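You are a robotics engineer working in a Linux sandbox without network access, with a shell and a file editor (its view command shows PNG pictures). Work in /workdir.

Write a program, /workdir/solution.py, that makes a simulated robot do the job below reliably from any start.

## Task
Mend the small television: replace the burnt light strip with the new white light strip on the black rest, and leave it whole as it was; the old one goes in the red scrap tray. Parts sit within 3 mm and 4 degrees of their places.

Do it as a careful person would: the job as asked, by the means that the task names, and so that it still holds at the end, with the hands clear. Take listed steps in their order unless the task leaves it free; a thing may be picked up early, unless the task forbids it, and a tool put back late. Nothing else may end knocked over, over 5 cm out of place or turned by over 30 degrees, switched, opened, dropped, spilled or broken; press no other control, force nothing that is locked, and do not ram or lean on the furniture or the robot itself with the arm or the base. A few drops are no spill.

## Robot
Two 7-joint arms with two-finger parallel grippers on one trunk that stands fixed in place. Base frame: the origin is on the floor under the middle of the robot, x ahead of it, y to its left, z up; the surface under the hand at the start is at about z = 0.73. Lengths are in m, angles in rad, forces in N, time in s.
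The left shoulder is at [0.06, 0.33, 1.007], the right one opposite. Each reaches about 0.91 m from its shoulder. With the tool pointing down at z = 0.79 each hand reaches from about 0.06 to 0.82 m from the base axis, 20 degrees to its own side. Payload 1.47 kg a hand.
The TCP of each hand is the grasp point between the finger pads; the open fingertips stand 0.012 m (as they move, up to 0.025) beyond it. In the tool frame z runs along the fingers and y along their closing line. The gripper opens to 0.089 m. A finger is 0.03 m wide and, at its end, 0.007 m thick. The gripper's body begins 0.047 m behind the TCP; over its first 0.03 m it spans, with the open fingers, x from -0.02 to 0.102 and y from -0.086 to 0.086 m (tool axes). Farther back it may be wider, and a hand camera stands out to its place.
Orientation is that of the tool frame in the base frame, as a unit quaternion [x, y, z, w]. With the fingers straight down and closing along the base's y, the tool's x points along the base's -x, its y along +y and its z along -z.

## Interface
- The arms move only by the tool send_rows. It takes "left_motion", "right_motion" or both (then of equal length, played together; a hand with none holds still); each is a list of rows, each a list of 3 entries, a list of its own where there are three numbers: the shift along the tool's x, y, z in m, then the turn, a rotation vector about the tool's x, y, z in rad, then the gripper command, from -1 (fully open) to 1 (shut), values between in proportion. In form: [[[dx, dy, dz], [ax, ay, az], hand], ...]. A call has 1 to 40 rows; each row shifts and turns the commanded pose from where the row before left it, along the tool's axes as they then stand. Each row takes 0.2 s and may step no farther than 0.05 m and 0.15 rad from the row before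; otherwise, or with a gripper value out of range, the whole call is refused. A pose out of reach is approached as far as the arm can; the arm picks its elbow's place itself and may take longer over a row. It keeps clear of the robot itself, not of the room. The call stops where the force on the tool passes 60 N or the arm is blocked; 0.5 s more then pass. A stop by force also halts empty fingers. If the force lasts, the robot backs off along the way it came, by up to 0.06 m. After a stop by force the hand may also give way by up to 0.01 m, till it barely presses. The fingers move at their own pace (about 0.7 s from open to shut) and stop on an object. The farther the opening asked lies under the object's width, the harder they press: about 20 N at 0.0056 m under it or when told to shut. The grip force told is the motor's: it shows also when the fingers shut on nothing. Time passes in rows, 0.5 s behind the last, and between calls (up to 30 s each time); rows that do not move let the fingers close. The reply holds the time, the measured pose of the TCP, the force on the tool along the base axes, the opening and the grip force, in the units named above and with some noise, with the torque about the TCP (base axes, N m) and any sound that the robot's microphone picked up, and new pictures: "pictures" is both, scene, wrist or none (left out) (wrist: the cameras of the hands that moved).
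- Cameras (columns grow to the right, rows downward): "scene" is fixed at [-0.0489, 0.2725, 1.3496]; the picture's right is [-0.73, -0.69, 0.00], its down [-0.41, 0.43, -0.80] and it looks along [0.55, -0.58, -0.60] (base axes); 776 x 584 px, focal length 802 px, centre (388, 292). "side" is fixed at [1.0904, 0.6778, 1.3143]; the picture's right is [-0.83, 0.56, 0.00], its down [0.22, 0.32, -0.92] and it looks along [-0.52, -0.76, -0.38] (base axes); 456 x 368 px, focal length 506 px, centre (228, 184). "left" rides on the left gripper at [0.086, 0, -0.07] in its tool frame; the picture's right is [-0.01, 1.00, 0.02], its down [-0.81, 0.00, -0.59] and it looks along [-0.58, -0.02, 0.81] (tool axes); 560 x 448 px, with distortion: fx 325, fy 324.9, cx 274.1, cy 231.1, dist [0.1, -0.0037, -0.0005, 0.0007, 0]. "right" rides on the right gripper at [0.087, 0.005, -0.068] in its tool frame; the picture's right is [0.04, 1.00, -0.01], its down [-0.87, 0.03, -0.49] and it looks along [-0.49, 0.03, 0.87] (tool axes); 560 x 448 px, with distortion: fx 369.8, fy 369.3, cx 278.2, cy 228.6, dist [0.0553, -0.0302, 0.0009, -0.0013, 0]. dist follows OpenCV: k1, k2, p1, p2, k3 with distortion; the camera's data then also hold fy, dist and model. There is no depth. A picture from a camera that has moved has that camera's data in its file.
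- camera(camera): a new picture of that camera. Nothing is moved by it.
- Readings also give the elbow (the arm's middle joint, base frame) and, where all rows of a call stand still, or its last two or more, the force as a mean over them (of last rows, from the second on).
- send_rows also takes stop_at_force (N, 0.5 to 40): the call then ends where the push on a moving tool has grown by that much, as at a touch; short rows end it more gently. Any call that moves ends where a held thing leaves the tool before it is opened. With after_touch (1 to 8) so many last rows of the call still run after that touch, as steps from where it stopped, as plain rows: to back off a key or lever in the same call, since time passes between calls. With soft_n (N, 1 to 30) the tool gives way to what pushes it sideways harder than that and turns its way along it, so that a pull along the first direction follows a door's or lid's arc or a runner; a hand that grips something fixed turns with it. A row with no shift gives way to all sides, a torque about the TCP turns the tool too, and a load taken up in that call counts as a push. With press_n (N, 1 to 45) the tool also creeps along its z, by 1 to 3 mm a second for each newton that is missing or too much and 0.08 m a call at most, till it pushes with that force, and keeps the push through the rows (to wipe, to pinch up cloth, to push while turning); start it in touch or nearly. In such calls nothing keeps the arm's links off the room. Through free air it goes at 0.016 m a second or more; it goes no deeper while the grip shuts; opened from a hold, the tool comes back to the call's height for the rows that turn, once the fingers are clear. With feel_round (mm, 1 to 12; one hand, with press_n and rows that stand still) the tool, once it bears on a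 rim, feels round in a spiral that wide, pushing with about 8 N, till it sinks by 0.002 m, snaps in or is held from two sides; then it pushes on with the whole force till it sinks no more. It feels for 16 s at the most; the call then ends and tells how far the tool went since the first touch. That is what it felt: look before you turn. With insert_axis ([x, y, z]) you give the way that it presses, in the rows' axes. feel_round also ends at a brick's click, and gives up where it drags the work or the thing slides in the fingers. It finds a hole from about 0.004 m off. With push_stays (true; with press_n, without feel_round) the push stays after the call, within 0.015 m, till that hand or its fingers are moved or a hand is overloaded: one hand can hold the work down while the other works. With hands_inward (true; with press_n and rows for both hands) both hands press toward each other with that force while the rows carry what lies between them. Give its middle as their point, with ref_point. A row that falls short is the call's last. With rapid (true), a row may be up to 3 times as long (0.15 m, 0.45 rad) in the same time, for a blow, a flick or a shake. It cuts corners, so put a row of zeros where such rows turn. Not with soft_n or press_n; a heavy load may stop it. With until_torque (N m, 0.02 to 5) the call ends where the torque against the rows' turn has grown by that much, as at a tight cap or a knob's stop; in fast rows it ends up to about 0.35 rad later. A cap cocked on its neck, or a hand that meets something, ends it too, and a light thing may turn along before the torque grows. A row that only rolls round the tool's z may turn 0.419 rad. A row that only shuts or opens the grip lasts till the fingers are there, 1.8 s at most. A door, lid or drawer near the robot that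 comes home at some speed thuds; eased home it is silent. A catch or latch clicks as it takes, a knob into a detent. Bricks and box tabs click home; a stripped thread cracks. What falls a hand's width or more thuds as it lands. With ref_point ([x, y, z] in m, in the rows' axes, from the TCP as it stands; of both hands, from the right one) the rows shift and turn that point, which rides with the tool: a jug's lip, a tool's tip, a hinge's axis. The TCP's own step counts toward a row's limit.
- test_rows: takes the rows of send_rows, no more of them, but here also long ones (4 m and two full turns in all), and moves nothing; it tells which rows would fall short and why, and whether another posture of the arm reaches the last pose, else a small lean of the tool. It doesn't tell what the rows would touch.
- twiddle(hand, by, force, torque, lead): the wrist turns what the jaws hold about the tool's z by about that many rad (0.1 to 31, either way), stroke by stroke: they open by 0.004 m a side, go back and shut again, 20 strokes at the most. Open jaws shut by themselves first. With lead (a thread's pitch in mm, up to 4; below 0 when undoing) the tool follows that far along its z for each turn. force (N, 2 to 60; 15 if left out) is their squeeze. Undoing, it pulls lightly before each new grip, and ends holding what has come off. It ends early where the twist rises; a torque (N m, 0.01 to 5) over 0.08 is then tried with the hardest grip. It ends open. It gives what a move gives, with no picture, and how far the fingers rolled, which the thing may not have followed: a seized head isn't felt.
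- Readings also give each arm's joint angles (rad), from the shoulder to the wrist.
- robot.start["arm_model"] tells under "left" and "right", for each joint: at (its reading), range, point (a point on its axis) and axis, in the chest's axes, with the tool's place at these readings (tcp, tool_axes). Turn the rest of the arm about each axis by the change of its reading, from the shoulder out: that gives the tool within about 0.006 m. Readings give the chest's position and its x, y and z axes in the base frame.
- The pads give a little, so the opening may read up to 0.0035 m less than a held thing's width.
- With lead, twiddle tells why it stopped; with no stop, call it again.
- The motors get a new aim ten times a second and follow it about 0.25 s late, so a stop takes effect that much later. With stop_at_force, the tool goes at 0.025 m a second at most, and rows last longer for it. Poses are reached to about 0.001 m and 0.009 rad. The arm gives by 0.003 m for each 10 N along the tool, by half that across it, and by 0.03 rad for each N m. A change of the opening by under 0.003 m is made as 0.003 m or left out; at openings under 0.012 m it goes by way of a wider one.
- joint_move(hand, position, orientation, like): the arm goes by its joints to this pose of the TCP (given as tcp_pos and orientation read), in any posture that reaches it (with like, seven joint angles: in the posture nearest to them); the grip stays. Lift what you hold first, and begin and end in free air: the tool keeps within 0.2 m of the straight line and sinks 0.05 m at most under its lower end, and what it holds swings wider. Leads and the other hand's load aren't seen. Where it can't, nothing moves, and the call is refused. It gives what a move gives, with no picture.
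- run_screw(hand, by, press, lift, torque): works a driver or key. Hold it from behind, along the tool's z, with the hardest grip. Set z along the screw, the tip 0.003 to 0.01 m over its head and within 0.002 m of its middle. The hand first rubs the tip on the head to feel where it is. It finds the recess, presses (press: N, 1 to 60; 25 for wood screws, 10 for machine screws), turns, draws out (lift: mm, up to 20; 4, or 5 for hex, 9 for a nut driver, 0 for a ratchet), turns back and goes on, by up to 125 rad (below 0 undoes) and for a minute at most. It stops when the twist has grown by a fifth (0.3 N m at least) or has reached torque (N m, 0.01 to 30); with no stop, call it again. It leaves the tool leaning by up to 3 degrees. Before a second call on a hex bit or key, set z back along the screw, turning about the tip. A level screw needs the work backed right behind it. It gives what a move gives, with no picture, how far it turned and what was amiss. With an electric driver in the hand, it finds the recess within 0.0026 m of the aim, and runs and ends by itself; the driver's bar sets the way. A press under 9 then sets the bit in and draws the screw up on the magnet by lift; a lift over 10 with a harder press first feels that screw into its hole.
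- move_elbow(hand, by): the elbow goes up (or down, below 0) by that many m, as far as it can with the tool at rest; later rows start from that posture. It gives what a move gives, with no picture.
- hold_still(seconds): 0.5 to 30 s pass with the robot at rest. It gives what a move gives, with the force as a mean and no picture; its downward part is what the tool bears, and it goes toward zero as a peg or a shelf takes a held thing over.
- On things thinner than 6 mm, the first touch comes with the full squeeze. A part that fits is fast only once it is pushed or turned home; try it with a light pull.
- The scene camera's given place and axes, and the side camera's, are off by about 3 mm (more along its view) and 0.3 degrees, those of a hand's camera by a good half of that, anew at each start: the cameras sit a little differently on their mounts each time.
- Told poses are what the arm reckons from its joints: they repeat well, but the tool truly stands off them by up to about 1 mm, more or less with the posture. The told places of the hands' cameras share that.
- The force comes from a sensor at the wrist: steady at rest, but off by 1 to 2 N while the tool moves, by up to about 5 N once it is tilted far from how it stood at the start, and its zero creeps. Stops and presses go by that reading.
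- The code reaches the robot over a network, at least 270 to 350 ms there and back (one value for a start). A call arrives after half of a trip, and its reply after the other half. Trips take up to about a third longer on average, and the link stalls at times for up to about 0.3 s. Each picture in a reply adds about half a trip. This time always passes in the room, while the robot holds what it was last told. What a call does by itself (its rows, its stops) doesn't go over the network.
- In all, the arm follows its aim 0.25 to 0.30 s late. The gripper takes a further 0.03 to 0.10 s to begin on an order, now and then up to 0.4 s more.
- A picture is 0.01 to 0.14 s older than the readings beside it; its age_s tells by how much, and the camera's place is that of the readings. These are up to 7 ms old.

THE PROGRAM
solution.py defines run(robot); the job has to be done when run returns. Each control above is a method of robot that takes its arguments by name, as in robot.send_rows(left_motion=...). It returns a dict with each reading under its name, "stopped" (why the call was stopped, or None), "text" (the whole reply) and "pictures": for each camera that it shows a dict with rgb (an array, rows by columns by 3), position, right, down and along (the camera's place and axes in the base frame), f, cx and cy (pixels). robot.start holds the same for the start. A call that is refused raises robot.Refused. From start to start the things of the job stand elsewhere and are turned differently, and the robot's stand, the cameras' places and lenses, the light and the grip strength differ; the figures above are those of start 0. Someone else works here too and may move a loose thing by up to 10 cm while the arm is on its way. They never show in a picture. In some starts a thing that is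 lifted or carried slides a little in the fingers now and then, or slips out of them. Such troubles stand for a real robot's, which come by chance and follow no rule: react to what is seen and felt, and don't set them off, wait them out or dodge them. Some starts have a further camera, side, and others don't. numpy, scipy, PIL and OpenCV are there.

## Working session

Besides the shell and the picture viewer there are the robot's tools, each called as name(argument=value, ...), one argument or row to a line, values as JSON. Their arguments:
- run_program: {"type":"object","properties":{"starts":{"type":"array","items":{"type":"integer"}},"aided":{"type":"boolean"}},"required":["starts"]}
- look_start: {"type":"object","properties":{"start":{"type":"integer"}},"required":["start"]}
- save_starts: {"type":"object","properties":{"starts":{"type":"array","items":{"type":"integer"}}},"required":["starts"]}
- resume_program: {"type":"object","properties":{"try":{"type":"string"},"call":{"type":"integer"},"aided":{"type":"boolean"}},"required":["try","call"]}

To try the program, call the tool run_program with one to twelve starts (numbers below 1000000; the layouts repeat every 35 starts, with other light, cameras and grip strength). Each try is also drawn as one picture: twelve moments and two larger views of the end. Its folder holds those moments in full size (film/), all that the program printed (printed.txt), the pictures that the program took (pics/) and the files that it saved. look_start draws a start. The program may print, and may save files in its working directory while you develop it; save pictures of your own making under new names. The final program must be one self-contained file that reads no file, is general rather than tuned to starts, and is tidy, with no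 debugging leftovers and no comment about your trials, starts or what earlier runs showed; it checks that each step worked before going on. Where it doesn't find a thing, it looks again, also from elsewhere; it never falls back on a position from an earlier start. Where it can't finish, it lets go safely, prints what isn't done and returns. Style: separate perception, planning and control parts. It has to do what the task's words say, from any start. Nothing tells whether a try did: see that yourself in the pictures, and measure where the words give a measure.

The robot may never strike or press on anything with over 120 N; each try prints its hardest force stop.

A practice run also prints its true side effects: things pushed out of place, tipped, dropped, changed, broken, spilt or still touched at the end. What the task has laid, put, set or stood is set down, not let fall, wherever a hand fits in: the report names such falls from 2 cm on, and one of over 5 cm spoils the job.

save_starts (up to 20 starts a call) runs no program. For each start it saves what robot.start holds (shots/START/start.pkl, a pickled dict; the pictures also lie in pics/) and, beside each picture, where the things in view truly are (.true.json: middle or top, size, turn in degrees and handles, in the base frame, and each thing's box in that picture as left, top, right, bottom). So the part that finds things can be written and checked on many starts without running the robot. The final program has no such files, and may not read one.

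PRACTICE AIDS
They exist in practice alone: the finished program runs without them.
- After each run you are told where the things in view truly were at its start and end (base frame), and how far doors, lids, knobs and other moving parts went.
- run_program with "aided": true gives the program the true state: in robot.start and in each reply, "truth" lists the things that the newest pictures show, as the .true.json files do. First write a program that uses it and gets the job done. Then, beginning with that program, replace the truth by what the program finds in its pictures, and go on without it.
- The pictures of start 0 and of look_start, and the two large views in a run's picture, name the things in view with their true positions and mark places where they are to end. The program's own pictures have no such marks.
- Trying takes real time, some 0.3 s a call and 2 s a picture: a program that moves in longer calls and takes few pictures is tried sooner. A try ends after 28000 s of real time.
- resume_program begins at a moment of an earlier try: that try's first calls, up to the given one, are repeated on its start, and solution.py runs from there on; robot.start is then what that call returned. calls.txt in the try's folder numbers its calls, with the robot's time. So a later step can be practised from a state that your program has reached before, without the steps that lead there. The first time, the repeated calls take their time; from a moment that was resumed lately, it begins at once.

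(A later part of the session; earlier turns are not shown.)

```bash
cd /workdir && cat src/40_planning.py
```

```text
# =============================================================================
# Planning
# =============================================================================

YAWS = np.radians(np.arange(0, 360, 22.5))
TRAVEL_HEIGHT = 0.12     # of an empty hand above the table
CARRY_CLEARANCE = 0.01   # of a carried part above what it passes
HOVER = 0.06             # of a hand above its grip, for a last look
WRIST = -0.247 * Z       # in the tool frame
ARM_GAP = 0.015          # between the balls that cover the two arms


def cheapest(options, further_cost):
    """Of (cost, option) pairs, the option with the least cost plus further cost; None if all are infinite."""
    best, least = None, np.inf
    for cost, option in sorted(options, key=lambda pair: pair[0]):
        if cost >= least:
            break
        total = cost + further_cost(option)
        if total < least:
            best, least = option, total
    return best


def gap_between(balls, others):
    return (cdist(balls[:, :3], others[:, :3]) - balls[:, 3:] - others[:, 3]).min()


def overlap(corners, others):
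    """Whether two convex bodies overlap as seen from above."""
    outlines = (cv2.convexHull(np.float32(1000 * points[:, :2])) for points in (corners, others))
    return cv2.intersectConvexConvex(*outlines)[0] > 0


class Arm:
    """One arm's kinematics. Postures are kept well inside the joints' ranges, with the elbow up."""
    EASY_RANGE = np.array([(-2.2, 2.2), (-1.4, 1.8), (-1, 1), (0.7, 3.0), (-1.7, 1.7), (-0.3, 2.4), (-2.6, 2.6)])
    USED_JOINTS = [0, 1, 3, 4, 5, 6]

    def __init__(self, start, hand):
        model = start["arm_model"][hand]
        chest = pose_of(np.transpose(start["chest axes"]), start["chest position"])
        self.told_joints = np.array(model["at"])
        self.points, self.axes = apply(chest, model["point"]), unit(np.array(model["axis"]) @ chest[:3, :3].T)
        self.told_tool = chest @ pose_of(Rotation.from_matrix(np.transpose(model["tool_axes"])).as_matrix(), model["tcp"])
        self.shoulder = self.points[0]

    def chain(self, joints):
        """The tool's pose, and a point and the direction of each joint's axis."""
        moved, points, axes = np.eye(4), [], []
        for point, axis, angle in zip(self.points, self.axes, joints - self.told_joints):
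            points.append(apply(moved, point))
            axes.append(moved[:3, :3] @ axis)
            rotation = cv2.Rodrigues(axis * angle)[0]
            moved = moved @ pose_of(rotation, point - rotation @ point)
        return moved @ self.told_tool, np.array(points), np.array(axes)

    def posture(self, tool):
        """Joint angles that reach this pose with ease, or None."""
        wrist = apply(tool, WRIST) - self.shoulder
        if np.linalg.norm(wrist) > 0.72:
            return None
        bearing, sign = np.arctan2(wrist[1], wrist[0]), np.sign(self.axes[0, 2])
        roll = (bearing - yaw_of(tool)) % (2 * np.pi) - np.pi
        joints = np.array([sign * bearing, 0.4, 0, 1.8, 0, 1.0, sign * roll])
        for _ in range(18):
            reached, points, axes = self.chain(joints)
            error = np.append(tool[:3, 3] - reached[:3, 3], 0.3 * rotation_vector(tool @ inverse(reached)))
            if np.linalg.norm(error) < 2e-4:
                joints = (joints + np.pi) % (2 * np.pi) - np.pi
                return joints if np.all((joints > self.EASY_RANGE[:, 0]) & (joints < self.EASY_RANGE[:, 1])) else None
            jacobian = np.hstack([np.cross(axes, reached[:3, 3] - points), 0.3 * axes])[self.USED_JOINTS]
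            step = np.linalg.solve(jacobian @ jacobian.T + 1e-5 * np.eye(6), jacobian @ error)
            joints[self.USED_JOINTS] += step * min(1, 0.5 / np.abs(step).max())
        return None

    def balls(self, joints, opening):
        """Rows of x, y, z and radius that cover the hand and the links."""
        tool, points, _ = self.chain(joints)
        skeleton = [points[0], points[3], points[5], apply(tool, WRIST), apply(tool, -0.17 * Z)]
        links = np.vstack([np.linspace(start, end, 7) for start, end in zip(skeleton, skeleton[1:])])
        hand = apply(tool, hand_points(round(opening, 3), 0.03))
        return np.vstack([np.insert(hand, 3, 0.012, axis=1), np.insert(links, 3, 0.06, axis=1)])


def open_width(part):
    """How far the fingers open to go round a part."""
    return round(part.grip_width + (0.022 if isinstance(part, Panel) else 0.014), 3)


def pinch(part, spot, yaw, lean, rise):
    """Fingers round a spot of a part, down to its height. Leaning ones take it nearer to their lower corner,
    where their end has risen by `rise`."""
    inset = np.clip(rise / max(abs(np.sin(lean)), 1e-9), 0.005, FINGER_HALF_WIDTH)
    contact = shift(np.sign(lean) * (inset - FINGER_HALF_WIDTH), 0, tip_length(part.grip_width))
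    return shift(*spot) @ raised(downward(yaw, lean), inset * abs(np.sin(lean))) @ inverse(contact)


def grips(part):
    """Ways to hold a part, as (cost, the tool's pose in the part's frame)."""
    if isinstance(part, Panel):    # by the middle of a long side of its frame
        for side, yaw in itertools.product((-1, 1), (-np.pi / 2, np.pi / 2)):
            yield 0.3 * (side > 0), pinch(part, (side * (part.half[0] - part.rim / 2), 0, 0.0015 - part.depth), yaw, 0, 1)
        return
    gap, rise = (0.0012, 0.0012) if isinstance(part, Strip) else (0.003, 0.002)    # a strip by its middle lens
    for yaw, lean in itertools.product(YAWS, np.radians([0, 8, -8, 16, -16, 24, -24, 32, 40])):
        yield abs(lean) + 0.3 * abs(np.cos(yaw)), pinch(part, gap * Z, yaw, lean, rise)


def pries(screen, case):
    """Ways to pry the screen off, as (cost, grip, prop, the propped wall's normal) in the screen's frame.

    One hand grips the frame in a near corner. The other, shut and slanting, presses its fingertips against
    the case's wall just below, so that their friction holds the case down.
    """
    fingertips = box_corners((-FINGER_HALF_WIDTH, FINGER_HALF_WIDTH), (-0.007, 0.007), (tip_length(0.0),))
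    for corner, axis, lean, roll, swing, slant in itertools.product(
            (-X - Y, -X + Y), (X, Y), (0, -0.12, -0.24), (-1, 1), np.linspace(-0.75, 0.75, 7), (0.87, 0.75)):
        outward = corner * axis
        yaw = np.arctan2(outward[1], outward[0])
        spot = corner * np.append(screen.half - screen.rim / 2, 0) - outward * (screen.rim / 2 + FINGER_HALF_WIDTH + 0.003)
        grip = pinch(screen, spot + (0.0015 - screen.depth) * Z, yaw, lean, 1)
        slanted = turn(Z, yaw + swing) @ turn(Y, slant) @ downward(roll * np.pi / 2)
        tips = apply(slanted, fingertips)
        foremost = tips[tips @ outward < np.min(tips @ outward) + 1e-4].mean(0)
        contact = corner * np.append(case.half, 0) - 0.014 * (corner - outward) + (screen.bottom - 0.006) * Z
        cost = 0.05 * abs(outward[0]) - lean + 0.25 * abs(swing) - 0.5 * slant
        yield cost, grip, shift(*contact - foremost) @ slanted, outward


def approach_to(prop, outward):
    """Where the propping hand waits, and from where it feels for the wall."""
    return shift(*0.1 * outward + 0.08 * Z) @ prop, shift(*0.008 * outward) @ prop


@dataclass
class Route:
    """Straight up to `leave`, by the joints through the (pose, posture) stations, and straight on to the target."""
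    leave: np.ndarray
    stations: list
    swept: np.ndarray


class Planner:
    """Chooses poses and paths. `state` tells the hands' joints, poses and openings and is only read."""

    def __init__(self, start, state):
        self.state, self.bench = state, None
        self.arms = {hand: Arm(start, hand) for hand in HANDS}
        self.cameras = {hand: View(start["pictures"][hand]) for hand in HANDS}
        self.known_open = np.vstack([self.body(hand)[:, :2] for hand in HANDS])
        self.bounds = self.stations = None

    def use(self, bench):
        """Walls may stand anywhere but over the mat and where the robot has been."""
        self.bench = bench
        i, j = np.nonzero(bench.bare_mat)
        mat = np.column_stack([bench.grid.xs[i], bench.grid.ys[j]])
        hull = ConvexHull(np.vstack([self.known_open, mat, bench.case.corners(margin=0.03)[:, :2]]))
        self.known_open, self.bounds = hull.points[hull.vertices], hull.equations
        self.stations = {hand: list(self.spread_stations(hand)) for hand in HANDS}

    def spread_stations(self, hand):
        """(pose, posture) pairs well above the table, all round a shoulder, to wait at or to pass through."""
        arm = self.arms[hand]
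        for bearing, (reach, height), roll in itertools.product(
                np.radians(np.arange(-90, 91, 18)), ((0.22, 0.22), (0.3, 0.34), (0.36, 0.2), (0.45, 0.36), (0.5, 0.2)), (1, 2, 3)):
            tool = level((*arm.shoulder[:2], self.bench.table + height), bearing) @ shift(reach) @ downward(roll * np.pi / 2)
            posture = arm.posture(tool) if self.has_room(tool, FULL_OPENING, 0.02) else None
            if posture is not None:
                yield tool, posture

    def out_of_bounds(self, points):
        return np.max(points[:, :2] @ self.bounds[:, :2].T + self.bounds[:, 2])

    def body(self, hand):
        return self.arms[hand].balls(self.state.joints(hand), self.state.opening(hand))

    def bodies_at(self, hand, tools, opening):
        arm = self.arms[hand]
        postures = [arm.posture(tool) for tool in tools]
        return np.vstack([arm.balls(self.state.joints(hand) if joints is None else joints, opening) for joints in postures])

    def effort(self, hand, *tools):
        """A small cost for going to these poses in turn; infinite if one is out of reach."""
        joints, cost = self.state.joints(hand), 0.0
        for index, tool in enumerate(tools):
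            posture = self.arms[hand].posture(tool)
            if posture is None or (index and abs(posture[6] - joints[6]) > 2.5):
                return np.inf
            joints, cost = posture, cost + 0.015 * np.abs(posture - joints).sum()
        return cost

    def has_room(self, tool, opening, margin, ignoring=()):
        """Whether a hand stays off the table, the parts, the walls and the leaflet that leans behind the set."""
        points = apply(tool, hand_points(round(opening, 3), 0.006 if margin < 0.005 else 0.015))
        case, heights = self.bench.case, points[:, 2] - self.bench.table
        behind = apply(inverse(case.pose), points)[:, 0] - case.half[0]
        if (heights.min() < margin or np.any(behind > 0.7 * heights)
                or self.out_of_bounds(points) > 0.05 or self.out_of_bounds(apply(tool, [WRIST])) > 0.01):
            return False
        for part in self.bench.placed_parts():
            if part not in ignoring:
                local = apply(inverse(part.pose), points[heights < 0.12 + margin])
                blocks = (grown(block, margin).T for block in part.blocks())
                if any(np.all((local > low) & (local < high), 1).any() for low, high in blocks):
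                    return False
        return True

    def swing_room(self, hand, postures, opening, obstacle):
        """Balls that cover an arm as it swings through these postures; None if it would meet something."""
        arm, swept = self.arms[hand], []
        for first, last in zip(postures, postures[1:]):
            for joints in np.linspace(first, last, 3 + int(np.abs(last - first).max() / 0.2))[:0:-1]:
                swept.append(arm.balls(joints, opening))
                if (obstacle is not None and gap_between(swept[-1], obstacle) < ARM_GAP
                        or not self.has_room(arm.chain(joints)[0], opening, 0.02)):
                    return None
        return np.vstack(swept)

    def route(self, hand, target, opening, obstacle=None, detours=True):
        """An empty hand's way to a pose: straight, else in one swing above the parts, else in two. None if blocked."""
        arm, start, opening = self.arms[hand], self.state.tool(hand), round(opening, 3)
        if self.effort(hand, target) < 0.04:
            line = steps_between(start, target, 9)
            swept = self.bodies_at(hand, line[1::2], opening)
            if (all(self.has_room(tool, opening, 0.005) for tool in line)
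                    and (obstacle is None or gap_between(swept, obstacle) > ARM_GAP)):
                return Route(start, [], swept)
        leave, arrive = (raised(tool, max(0, self.bench.table + TRAVEL_HEIGHT - apply(tool, hand_points(opening, 0.03))[:, 2].min()))
                         for tool in (start, target))
        first, last = arm.posture(leave), arm.posture(arrive)
        if last is None:
            return None
        first = self.state.joints(hand) if first is None else first
        vias = sorted(self.stations[hand] * detours, key=lambda via: np.linalg.norm(via[1] - first) + np.linalg.norm(via[1] - last))
        for stations in [[(arrive, last)]] + [[via, (arrive, last)] for via in vias[:60]]:
            swept = self.swing_room(hand, [first] + [posture for _, posture in stations], opening, obstacle)
            if swept is not None:
                return Route(leave, stations, np.vstack([swept, self.bodies_at(hand, [target], opening)]))
        return None

    def waiting_pose(self, hand, swept):
        """Where a hand can wait while the other arm sweeps this room."""
        opening, other, options = self.state.opening(hand), self.body(OTHER[hand]), []
        for tool, posture in self.stations[hand]:
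            gap = gap_between(self.arms[hand].balls(posture, opening)[::3], swept[::3])
            if gap > 3 * ARM_GAP:
                options.append((0.015 * np.abs(posture - self.state.joints(hand)).sum() - min(gap, 0.1), tool))
        for detours in (False, True):
            for _, tool in sorted(options, key=lambda option: option[0])[:8 if detours else None]:
                if self.route(hand, tool, opening, other, detours):
                    return tool
        return None

    def viewpoint(self, hands, points, obstacle=None, unlike=()):
        """A hand, and its pose, whose camera takes in the points from nearby and from other sides than `unlike`."""
        middle, options, others = points.mean(0), [], {hand: self.body(OTHER[hand]) for hand in hands}
        for hand, yaw, lean in itertools.product(hands, YAWS, (0, 0.35, -0.25, -0.5, 0.7, 1.0)):
            mount = self.state.mounts[hand]
            camera = downward(yaw, lean) @ mount
            sight = camera[:3, :3] @ unit(np.array([0, -0.12, 1]))    # a little away from the fingers
            repeat = sum(max(0, sight @ unit(middle - eye) - 0.8) for eye in unlike)
            cameras = ((away, pose_of(camera[:3, :3], middle - away * sight)) for away in np.arange(0.17, 0.65, 0.025))
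            framing = (pair for pair in cameras if self.cameras[hand].frames(points, pair[1]))
            options += [(away + 0.4 * (1 + sight[2]) + 2 * repeat, (hand, camera @ inverse(mount)))
                        for away, camera in itertools.islice(framing, 0, 5, 2)]

        def further_cost(option):
            hand, tool = option
            effort, opening = self.effort(hand, tool), self.state.opening(hand)
            fine = (effort < np.inf and self.has_room(tool, opening, 0.025)
                    and (obstacle is None or gap_between(self.bodies_at(hand, [tool], opening), obstacle) > 2 * ARM_GAP)
                    and self.route(hand, tool, opening, None if obstacle is None else others[hand], detours=False))
            if not fine:
                return np.inf
            return effort + 0.1 * (gap_between(self.bodies_at(hand, [tool], opening), others[hand]) < ARM_GAP)
        return cheapest(options, further_cost)

    def sidestep(self, hand, points):
        """A pose, turned as the hand is now but well away, from which its camera still takes in the points."""
        def further_cost(tool):
            fine = self.cameras[hand].frames(points, tool @ self.state.mounts[hand])
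            return self.effort(hand, tool) if fine and self.has_room(tool, self.state.opening(hand), 0.04) else np.inf
        directions = unit(box_corners(*[(-1, 0, 1)] * 3))
        return cheapest([(-length, shift(*length * direction) @ self.state.tool(hand))
                         for length in (0.18, 0.14, 0.1) for direction in directions if direction.any()], further_cost)

    def grip_effort(self, hand, part, grip, places):
        """The cost of holding a part by this grip where it is and at the other places."""
        tools = [pose @ grip for pose in (part.pose, *places)]
        effort = self.effort(hand, *(raised(tool, height) for tool in tools for height in (HOVER + 0.05, 0)))
        fine = effort < np.inf and all(self.has_room(tool, open_width(part), 0.001, [part]) for tool in tools)
        return effort if fine else np.inf

    def grip(self, part, *places):
        """The hand and the grip with which to bring a part to these places, or None."""
        options = [(cost, (hand, grip)) for cost, grip in grips(part) for hand in HANDS]
        return cheapest(options, lambda option: self.grip_effort(option[0], part, option[1], places))

    def fingertip_on(self, part, spot):
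        """A hand, and its pose in the part's frame, that puts its shut fingertips on a spot; or None."""
        options = [(abs(lean), (hand, shift(*spot) @ downward(yaw, lean)
                                @ shift(np.sign(lean) * FINGER_HALF_WIDTH, 0, -tip_length(0.0))))
                   for hand, yaw, lean in itertools.product(HANDS, YAWS, (0, 0.2, -0.2, 0.4))]

        def further_cost(option):
            tool = part.pose @ option[1]
            effort = self.effort(option[0], raised(tool, HOVER + 0.05), tool)
            return effort if effort < np.inf and self.has_room(tool, 0.0, 0.005, [part]) else np.inf
        return cheapest(options, further_cost)

    def pry(self):
        """The pulling hand, its grip, the other hand's prop and the propped wall's normal; or None."""
        screen = self.bench.screen

        def further_cost(option):
            hand, grip, prop, outward = option
            waiting, near = (screen.pose @ pose for pose in approach_to(prop, outward))
            effort = self.grip_effort(hand, screen, grip, []) + self.effort(OTHER[hand], raised(waiting, 0.03), near)
            if effort == np.inf or not all(self.has_room(tool, 0.0, 0.001) for tool in (waiting, raised(near, -0.008))):
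                return np.inf
            puller = self.bodies_at(hand, [screen.pose @ grip], open_width(screen))
            gaps = [gap_between(puller, self.bodies_at(OTHER[hand], [tool], 0.0)) for tool in (waiting, near)]
            return effort if gaps[0] > ARM_GAP and gaps[1] > -0.015 else np.inf    # the hands' balls are generous
        return cheapest([(cost, (hand, *way)) for cost, *way in pries(screen, self.bench.case) for hand in HANDS], further_cost)

    def parking_places(self, part):
        """(cost, pose) of the places on the bare mat where a panel fits."""
        bench, places = self.bench, []
        free = bench.bare_mat.astype(np.uint8)
        for other in bench.placed_parts():
            if other is not part:
                cells = np.column_stack(bench.grid.cells(other.corners(margin=0.01))[::-1])
                cv2.fillConvexPoly(free, cv2.convexHull(cells.astype(np.int32)), 0)
        room = cv2.distanceTransform(free, cv2.DIST_L2, 3) * bench.grid.cell
        footprint = box_surface((*part.box()[:2], (0, 0)), 0.015)
        for x, y, yaw in itertools.product(np.arange(-0.2, 0.11, 0.02), np.arange(-0.5, 0.51, 0.02), np.linspace(-1.5, 1.5, 13)):
            pose = bench.on_table(part, bench.case.pose @ level((x, y, 0), yaw))
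            clearance = room[bench.grid.cells(apply(pose, footprint))].min()
            if clearance > 0.005:
                places.append((np.hypot(x, y) + 0.1 * abs(yaw) - 5 * min(clearance, 0.04), pose))
        return places

    def parking(self, part):
        """The hand, the grip and the place with which to lay a panel aside, or None."""
        holds = [(cost, hand, grip) for hand, (cost, grip) in itertools.product(HANDS, grips(part))
                 if self.grip_effort(hand, part, grip, []) < np.inf]
        options = [(cost + place_cost, (hand, grip, place))
                   for place_cost, place in self.parking_places(part) for cost, hand, grip in holds]
        return cheapest(options, lambda option: 0.3 * self.grip_effort(option[0], part, option[1], option[2:]))

    def carry_path(self, part, goal):
        """A held part's poses on a way that skims what lies below and ends just above the goal."""
        length, angle = difference(part.pose, goal)
        poses = steps_between(part.pose, goal, int(max(length / 0.025, angle / 0.1)) + 1)
        back = self.bench.case.pose[:3, 0]    # no corner may swing out toward the leaflet
        reaches = np.array([np.max(part.corners(pose) @ back) for pose in poses])
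        excess = np.maximum(reaches - np.linspace(reaches[0], reaches[-1], len(poses)), 0)
        poses = [shift(*-amount * back) @ pose for pose, amount in zip(poses, excess)]
        others = [other.corners() for other in self.bench.placed_parts() if other is not part]
        tops = np.array([max([self.bench.table + 0.012] + [corners[:, 2].max() for corners in others
                                                           if overlap(part.corners(pose, 0.03), corners)])
                         for pose in poses])
        tops = np.minimum(np.maximum.accumulate(tops), np.maximum.accumulate(tops[::-1])[::-1])
        return [raised(pose, top + CARRY_CLEARANCE - part.corners(pose)[:, 2].min()) for pose, top in zip(poses, tops)]


    def carry_room(self, hand, part, grip, path):
        """Balls that cover the arm and its load along a path."""
        stations = path[::3] + path[-1:]
        load = np.vstack([apply(pose, box_surface(part.box(), 0.04)) for pose in stations])
        arm = self.bodies_at(hand, [pose @ grip for pose in stations + [raised(path[-1], HOVER)]], open_width(part))
        return np.vstack([arm, np.insert(load, 3, 0.02, axis=1)])
```

```bash
cd /workdir && cat src/50_control.py src/60_skills.py
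```

```text
# =============================================================================
# Control
# =============================================================================

class Hands:
    """Moves, grips and pictures. Rows count from the commanded pose, so that pose is kept track of as `aims`.

    Each move returns whether it was stopped.
    """
    MOST_ROWS = 40

    def __init__(self, robot):
        self.robot, self.readings = robot, dict(robot.start)
        self.aims = {hand: self.tool(hand) for hand in HANDS}
        self.asked_openings = dict.fromkeys(HANDS, FULL_OPENING)
        self.zero_loads, self.sounds = dict.fromkeys(HANDS, 0.0), ""
        pictures = robot.start["pictures"]
        self.mounts = {hand: inverse(self.tool(hand)) @ View(pictures[hand]).camera for hand in HANDS}
        self.mount_errors = {hand: measure_mount_error([pictures[hand]], [self.tool(hand)])[0] for hand in HANDS}

    def tool(self, hand):
        rotation = Rotation.from_quat(self.readings[f"{hand}_orientation"]).as_matrix()
        return pose_of(rotation, self.readings[f"{hand}_tcp_pos"])

    def joints(self, hand):
        return np.array(self.readings[f"{hand}_joint angles"])

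    def opening(self, hand):
        return float(np.clip(self.readings[f"{hand}_gripper_width"], 0, FULL_OPENING))

    def load(self, hand):
        """The downward force on a hand, counted from the last `tare`."""
        return -self.readings.get(f"{hand}_mean force", self.readings[f"{hand}_ft_force"])[2] - self.zero_loads[hand]

    def tare(self, hand):
        self.zero_loads[hand] += self.load(hand)

    def heard(self):
        """The sounds since this was last asked."""
        sounds, self.sounds = self.sounds, ""
        return sounds

    def look(self, camera):
        reply = self.robot.camera(camera=camera)
        self.sounds += str(reply.get("heard", ""))
        picture = reply["pictures"][camera]
        if camera not in HANDS:
            return View(picture)
        tool = View(picture).camera @ inverse(self.mounts[camera])
        return View(picture, tool, self.opening(camera), self.mount_errors[camera])

    def move(self, hand, *poses, step=0.035, **options):
        """Go through the poses in straight lines, `step` m a row at the most."""
        path = [self.aims[hand]]
        for pose in poses:
            length, angle = difference(path[-1], pose)
            path += steps_between(path[-1], pose, int(max(length / step, angle / 0.12)) + 1)[1:]
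        stopped = self._send({hand: path}, **options) or difference(path[-1], self.tool(hand))[0] > 0.005
        # The joints' play scatters the readings round the aim, so a free hand's aim follows them only by half.
        self.aims[hand] = between(path[-1], self.tool(hand), 1.0 if stopped else 0.5)
        return stopped

    def touch(self, hand, pose, force=4.0, step=0.0015):
        """Creep toward a pose until something resists with this force."""
        start = self.aims[hand]
        stopped = self.move(hand, pose, step=step, stop_at_force=force)
        if stopped:
            way, gone = pose[:3, 3] - start[:3, 3], self.tool(hand)[:3, 3] - start[:3, 3]
            self.aims[hand] = between(start, pose, gone @ way / (way @ way))
        return stopped

    def strain(self, ways, rows=2):
        """Lead the aims of hands that are held back by what they touch through poses, and let the forces settle."""
        paths = {hand: [self.aims[hand]] for hand in ways}
        for hand, poses in ways.items():
            for pose in poses:
                paths[hand] += steps_between(paths[hand][-1], pose, rows)[1:]
        stopped = self._send({hand: path + path[-1:] * 3 for hand, path in paths.items()})
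        self.aims.update({hand: self.tool(hand) if stopped else path[-1] for hand, path in paths.items()})
        return stopped

    def swing(self, hand, pose, posture):
        """Go to a pose by the joints, or else in a straight line."""
        try:
            reply = self.robot.joint_move(hand=hand, position=pose[:3, 3].tolist(), like=posture.tolist(),
                                          orientation=Rotation.from_matrix(pose[:3, :3]).as_quat().tolist())
        except self.robot.Refused:
            return self.move(hand, pose)
        stopped = self._note(reply)
        self.aims[hand] = self.tool(hand) if stopped else pose
        return stopped

    def set_opening(self, hand, opening):
        if abs(opening - self.asked_openings[hand]) > 0.002:
            self.asked_openings[hand] = opening
            self._send({hand: [self.aims[hand]] * 3})

    def _rows(self, hand, path):
        command = float(np.clip(1 - 2 * self.asked_openings[hand] / FULL_OPENING, -1, 1))
        changes = (inverse(before) @ after for before, after in zip(path, path[1:]))
        return [[change[:3, 3].round(7).tolist(), rotation_vector(change).round(7).tolist(), command] for change in changes]

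    def _send(self, paths, **options):
        for first in range(0, max(map(len, paths.values())) - 1, self.MOST_ROWS):
            motions = {f"{hand}_motion": self._rows(hand, path[first:first + self.MOST_ROWS + 1])
                       for hand, path in paths.items()}
            if self._note(self.robot.send_rows(**motions, **options)):
                return True
        return False

    def _note(self, reply):
        self.readings = {key: value for key, value in self.readings.items() if "mean force" not in key}
        self.readings.update(reply)
        self.sounds += str(reply.get("heard", ""))
        return bool(reply["stopped"])

# =============================================================================
# Skills: each joins perception, planning and control, and raises Trouble if it didn't work
# =============================================================================

@dataclass
class Hold:
    hand: str
    part: Part
    grip: np.ndarray    # the tool's pose in the part's frame


def required(result, complaint):
    if result is None:
        raise Trouble(complaint)
    return result


class Worker:
    def __init__(self, robot):
        self.hands = Hands(robot)
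        self.planner = Planner(robot.start, self.hands)
        self.bench = self.hold = None

    def use(self, bench, views):
        self.bench = bench
        bench.map_mat(views)
        self.planner.use(bench)

    def idle_hands(self):
        return [hand for hand in HANDS if not (self.hold and self.hold.hand == hand)]

    # --- Going places ---

    def go(self, hand, *poses, step=0.035):
        if self.hands.move(hand, *poses, step=step):
            raise Trouble(f"the {hand} hand was stopped on its way")

    def travel(self, hand, target, opening=None, has_priority=True):
        """Bring an empty hand to a pose, over the parts and past the other arm."""
        opening = self.hands.asked_openings[hand] if opening is None else opening
        widest, start = max(opening, self.hands.opening(hand)), self.hands.aims[hand]
        other_yields = has_priority and not self.hold
        obstacle = None if other_yields else self.planner.body(OTHER[hand])
        route = required(self.planner.route(hand, target, widest, obstacle), f"the {hand} hand has no free way")
        if other_yields:
            self.make_way(OTHER[hand], route.swept)
        if difference(start, route.leave)[0] > 0.005:
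            self.go(hand, route.leave)
        self.hands.set_opening(hand, opening)
        if any(self.hands.swing(hand, *station) for station in route.stations):
            raise Trouble(f"the {hand} hand was stopped on its way")
        if max(difference(self.hands.aims[hand], target)) > 0.004:
            self.go(hand, target)

    def make_way(self, hand, swept):
        """Have an idle hand leave the room that the other arm is about to sweep."""
        if gap_between(swept, self.planner.body(hand)) < ARM_GAP:
            pose = required(self.planner.waiting_pose(hand, swept), f"the {hand} hand can't make way")
            self.travel(hand, pose, has_priority=False)

    # --- Looking ---

    def look(self, camera):
        view = self.hands.look(camera)
        for hand in HANDS:
            if hand != camera:
                view.hide_balls(self.planner.body(hand))
        return view

    def choose_view(self, points, unlike=(), keep_out=None):
        """An idle hand, and a pose from which it can see these points."""
        if self.hold:
            keep_out = np.vstack([self.planner.body(self.hold.hand)] + ([] if keep_out is None else [keep_out]))
        return required(self.planner.viewpoint(self.idle_hands(), points, keep_out, unlike), "no camera can get a view")

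    def look_from(self, hand, tool):
        self.travel(hand, tool)
        return self.look(hand)

    def view_of(self, points, **wishes):
        return self.look_from(*self.choose_view(points, **wishes))

    def freedom(self, part):
        if isinstance(part, (Post, Tray)):
            return LEVEL_AT_HEIGHT
        return LEVEL if part in self.bench.in_set and not isinstance(part, Panel) else ANY_POSE

    def track(self, part, view):
        """Update a part's pose if the view shows it at or near the place where it is thought to be."""
        sighting = best_sighting(part, [view], [part.pose], self.freedom(part), slack=0.006, least_share=0.7)
        pose = sighting.pose if sighting else self.scan(part, [view], part.pose, 0.03)
        if pose is not None:
            self.bench.note(part, pose)
        return pose is not None

    def scan(self, part, views, near, radius, least_share=0.6):
        """Search pictures for a part within a radius; its pose, or None."""
        guesses = self.bench.guesses(part, views, near, radius)
        sighting = best_sighting(part, views, guesses, self.freedom(part), 0.008, least_share)
        return sighting and facing(sighting.pose, near)

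    def locate(self, part):
        """Find a part anew: round its last place from two sides, then all over the mat."""
        last = self.bench.on_table(part, self.bench.case.pose) if part.pose is None else part.pose
        round_set = [self.bench.on_table(part, self.bench.case.pose @ shift(x, y))
                     for x, y in ((-0.17, 0), (-0.15, -0.25), (-0.15, 0.25), (0.03, -0.28), (0.03, 0.3))]
        eyes = []
        for place in [last, last] + round_set:
            with contextlib.suppress(Trouble):
                view = self.view_of(part.corners(place, margin=0.07), unlike=eyes[-1:])
                eyes.append(view.eye)
                pose = self.scan(part, [view], pose_of(last[:3, :3], (*place[:2, 3], last[2, 3])), 0.2, least_share=0.45)
                if pose is not None:
                    pose = self.scan(part, [self.view_of(part.corners(pose, margin=0.02))], pose, 0.06)
                if pose is not None:
                    return self.bench.note(part, pose)
        raise Trouble(f"the {part.name} is nowhere to be seen")

    def inspect(self, part):
        """Have an idle hand see exactly where a part is."""
        if not self.track(part, self.view_of(part.corners(margin=0.015))):
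            self.locate(part)

    # --- Taking parts ---

    def hover(self, part, choose, opening):
        """Bring a hand to just above a part and take a last look. `choose` gives the hand, its pose on the part
        and whatever else; it is asked again whenever the part turns out to lie elsewhere."""
        for _ in range(4):
            choice = required(choose(), f"no hand can get at the {part.name}")
            (hand, grip), planned = choice[:2], part.pose
            self.travel(hand, raised(planned @ grip, HOVER), opening)
            self.hands.tare(hand)
            view = self.look(hand)
            if part in self.bench.in_set and not isinstance(part, Panel) and not self.track(self.bench.case, view):
                self.locate(self.bench.case)
            elif not self.track(part, view):
                self.locate(part)
            elif np.all(difference(planned, part.pose) < np.array([0.01, 0.1])):
                return choice
        raise Trouble(f"the {part.name} doesn't show where it was seen before")

    def pick(self, part, choose):
        choice = self.hover(part, choose, open_width(part))
        hand, grip = choice[:2]
        target = part.pose @ grip
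        self.go(hand, raised(target, 0.018))
        feeling = 0.007 if isinstance(part, Panel) else 0.0    # a panel's low frame needs the fingers right on its sheet
        if self.hands.touch(hand, raised(target, -feeling)):
            if self.hands.tool(hand)[2, 3] > target[2, 3] + 0.004:
                raise Trouble(f"something keeps the fingers from the {part.name}")
            self.go(hand, raised(self.hands.aims[hand], 0.0015))
        self.hands.set_opening(hand, 0.0)
        self.hold = Hold(hand, part, grip)
        self.check_hold()
        return choice

    def check_hold(self):
        hand, part, grip = vars(self.hold).values()
        part.pose = self.hands.aims[hand] @ inverse(grip)
        if not -0.004 < self.hands.opening(hand) - part.grip_width < 0.005:
            self.hold = None
            part.pose = self.bench.fallen(part)
            raise Trouble(f"the {part.name} isn't between the fingers")

    def pull(self, most_load, twist=0.0):
        """Draw the held part out of its seat, twisting it to and fro. It is free once it has risen with no more than
        its own load; else it is eased back and False is returned."""
        hand, part, grip = vars(self.hold).values()
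        seated, start = part.pose, self.hands.aims[hand]
        for height in np.arange(0.005, 0.0125, 0.001 if twist else 0.003):
            self.hands.strain({hand: [raised(seated, height) @ turn(Z, angle) @ grip for angle in (twist, -twist, 0)]}, rows=4)
            if self.hands.tool(hand)[2, 3] > start[2, 3] + 0.0045 and self.hands.load(hand) < most_load:
                self.check_hold()
                self.bench.take_from_set(part)
                return True
        self.hands.strain({hand: [start]}, rows=6)
        return False

    def pry(self, prop, outward):
        """Draw the held corner of the screen up against the other hand's prop; whether the catch let go."""
        hand, screen, _ = vars(self.hold).values()
        helper, start = OTHER[hand], self.hands.aims[hand]
        waiting, near = (screen.pose @ pose for pose in approach_to(prop, outward))
        outward, corner = screen.pose[:3, :3] @ outward, screen.pose[:3, :2] @ np.sign(prop[:2, 3])
        self.travel(helper, waiting, 0.0)
        try:
            self.go(helper, near, step=0.02)
            self.hands.touch(helper, shift(*-0.014 * outward) @ near, force=2.5, step=0.001)
            propped, up, down = self.hands.aims[helper], 0.006, 0.0
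            for stage in range(20):
                squeeze = (0.0015 + 0.001 * stage) * outward
                peeled = turn(np.cross(corner, Z), 0.025 + 0.0015 * stage) @ start
                self.hands.strain({hand: [pose_of(peeled[:3, :3], start[:3, 3] + squeeze + up * Z)],
                                   helper: [shift(*-squeeze - down * Z) @ propped]}, rows=2 if stage else 4)
                rise, slid = self.hands.tool(hand)[2, 3] - start[2, 3], propped[2, 3] - self.hands.tool(helper)[2, 3]
                if "pop" in self.hands.heard():
                    return True
                if rise > 0.004 and self.hands.load(hand) < 3.0:
                    return self.hands.opening(hand) > screen.grip_width / 2
                # The corner is kept a little off the table, and the prop at the verge of sliding.
                up += 0.001 + 0.7 * (0.0045 - rise)
                down += 0.0008 + 0.5 * (0.0004 * stage - slid)
            return False
        finally:
            risen = raised(start, max(0.002, self.hands.tool(hand)[2, 3] - start[2, 3]))
            self.hands.strain({hand: [risen], helper: [near]}, rows=5)
            self.hands.move(helper, waiting, step=0.02)

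    # --- Moving and placing parts ---

    def move_held(self, *poses, step=0.025):
        """Move the held part through these poses."""
        hand, part, grip = vars(self.hold).values()
        self.bench.take_from_set(part)
        stopped = self.hands.move(hand, *(pose @ grip for pose in poses), step=step)
        self.check_hold()
        if stopped:
            raise Trouble(f"the {part.name} was stopped on its way")

    def carry(self, goal):
        """Bring the held part to just above a place."""
        hand, part, grip = vars(self.hold).values()
        path = self.planner.carry_path(part, goal)
        self.make_way(OTHER[hand], self.planner.carry_room(hand, part, grip, path))
        self.move_held(raised(part.pose, 0.004), raised(part.pose, 0.01), *path)

    def see_held(self, view):
        """Take from a view how the part sits in the fingers."""
        hand, part, _ = vars(self.hold).values()
        if not self.track(part, view):
            raise Trouble(f"the {part.name} doesn't show in the hand")
        self.hold.grip = inverse(part.pose) @ self.hands.tool(hand)

    def lower(self, goal, creep=0.012, force=4.0):
        """Lower the held part until it bears, and tell how far above the goal that is."""
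        hand, part, grip = vars(self.hold).values()
        if part.pose[2, 3] > goal[2, 3] + creep + 0.003:
            self.move_held(raised(goal, creep), step=0.012)
        self.hands.touch(hand, raised(goal @ grip, -0.005), force)
        self.check_hold()
        return part.pose[2, 3] - goal[2, 3]

    def press(self, hand, most_force):
        """Press straight down, harder and harder, and ease off again; whether a catch was heard to take."""
        start, clicked = self.hands.aims[hand], "snap" in self.hands.heard()
        for depth in np.arange(0.002, 0.03, 0.002):
            if clicked or -self.hands.load(hand) > most_force:
                break
            self.hands.strain({hand: [raised(start, -depth)]})
            clicked = "snap" in self.hands.heard()
        self.hands.strain({hand: [raised(start, self.hands.tool(hand)[2, 3] - start[2, 3])]})
        return clicked

    def release(self):
        hand, part, _ = vars(self.hold).values()
        self.hold = None
        self.hands.set_opening(hand, open_width(part))
        self.go(hand, raised(self.hands.aims[hand], 0.02), raised(self.hands.aims[hand], HOVER))
        return hand

    def let_go(self):
        """Set down whatever is held, right where it is."""
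        if self.hold:
            with contextlib.suppress(Trouble):
                part = self.hold.part
                self.lower(raised(part.pose, self.bench.table - part.corners()[:, 2].min()), creep=1.0)
                self.release()
```

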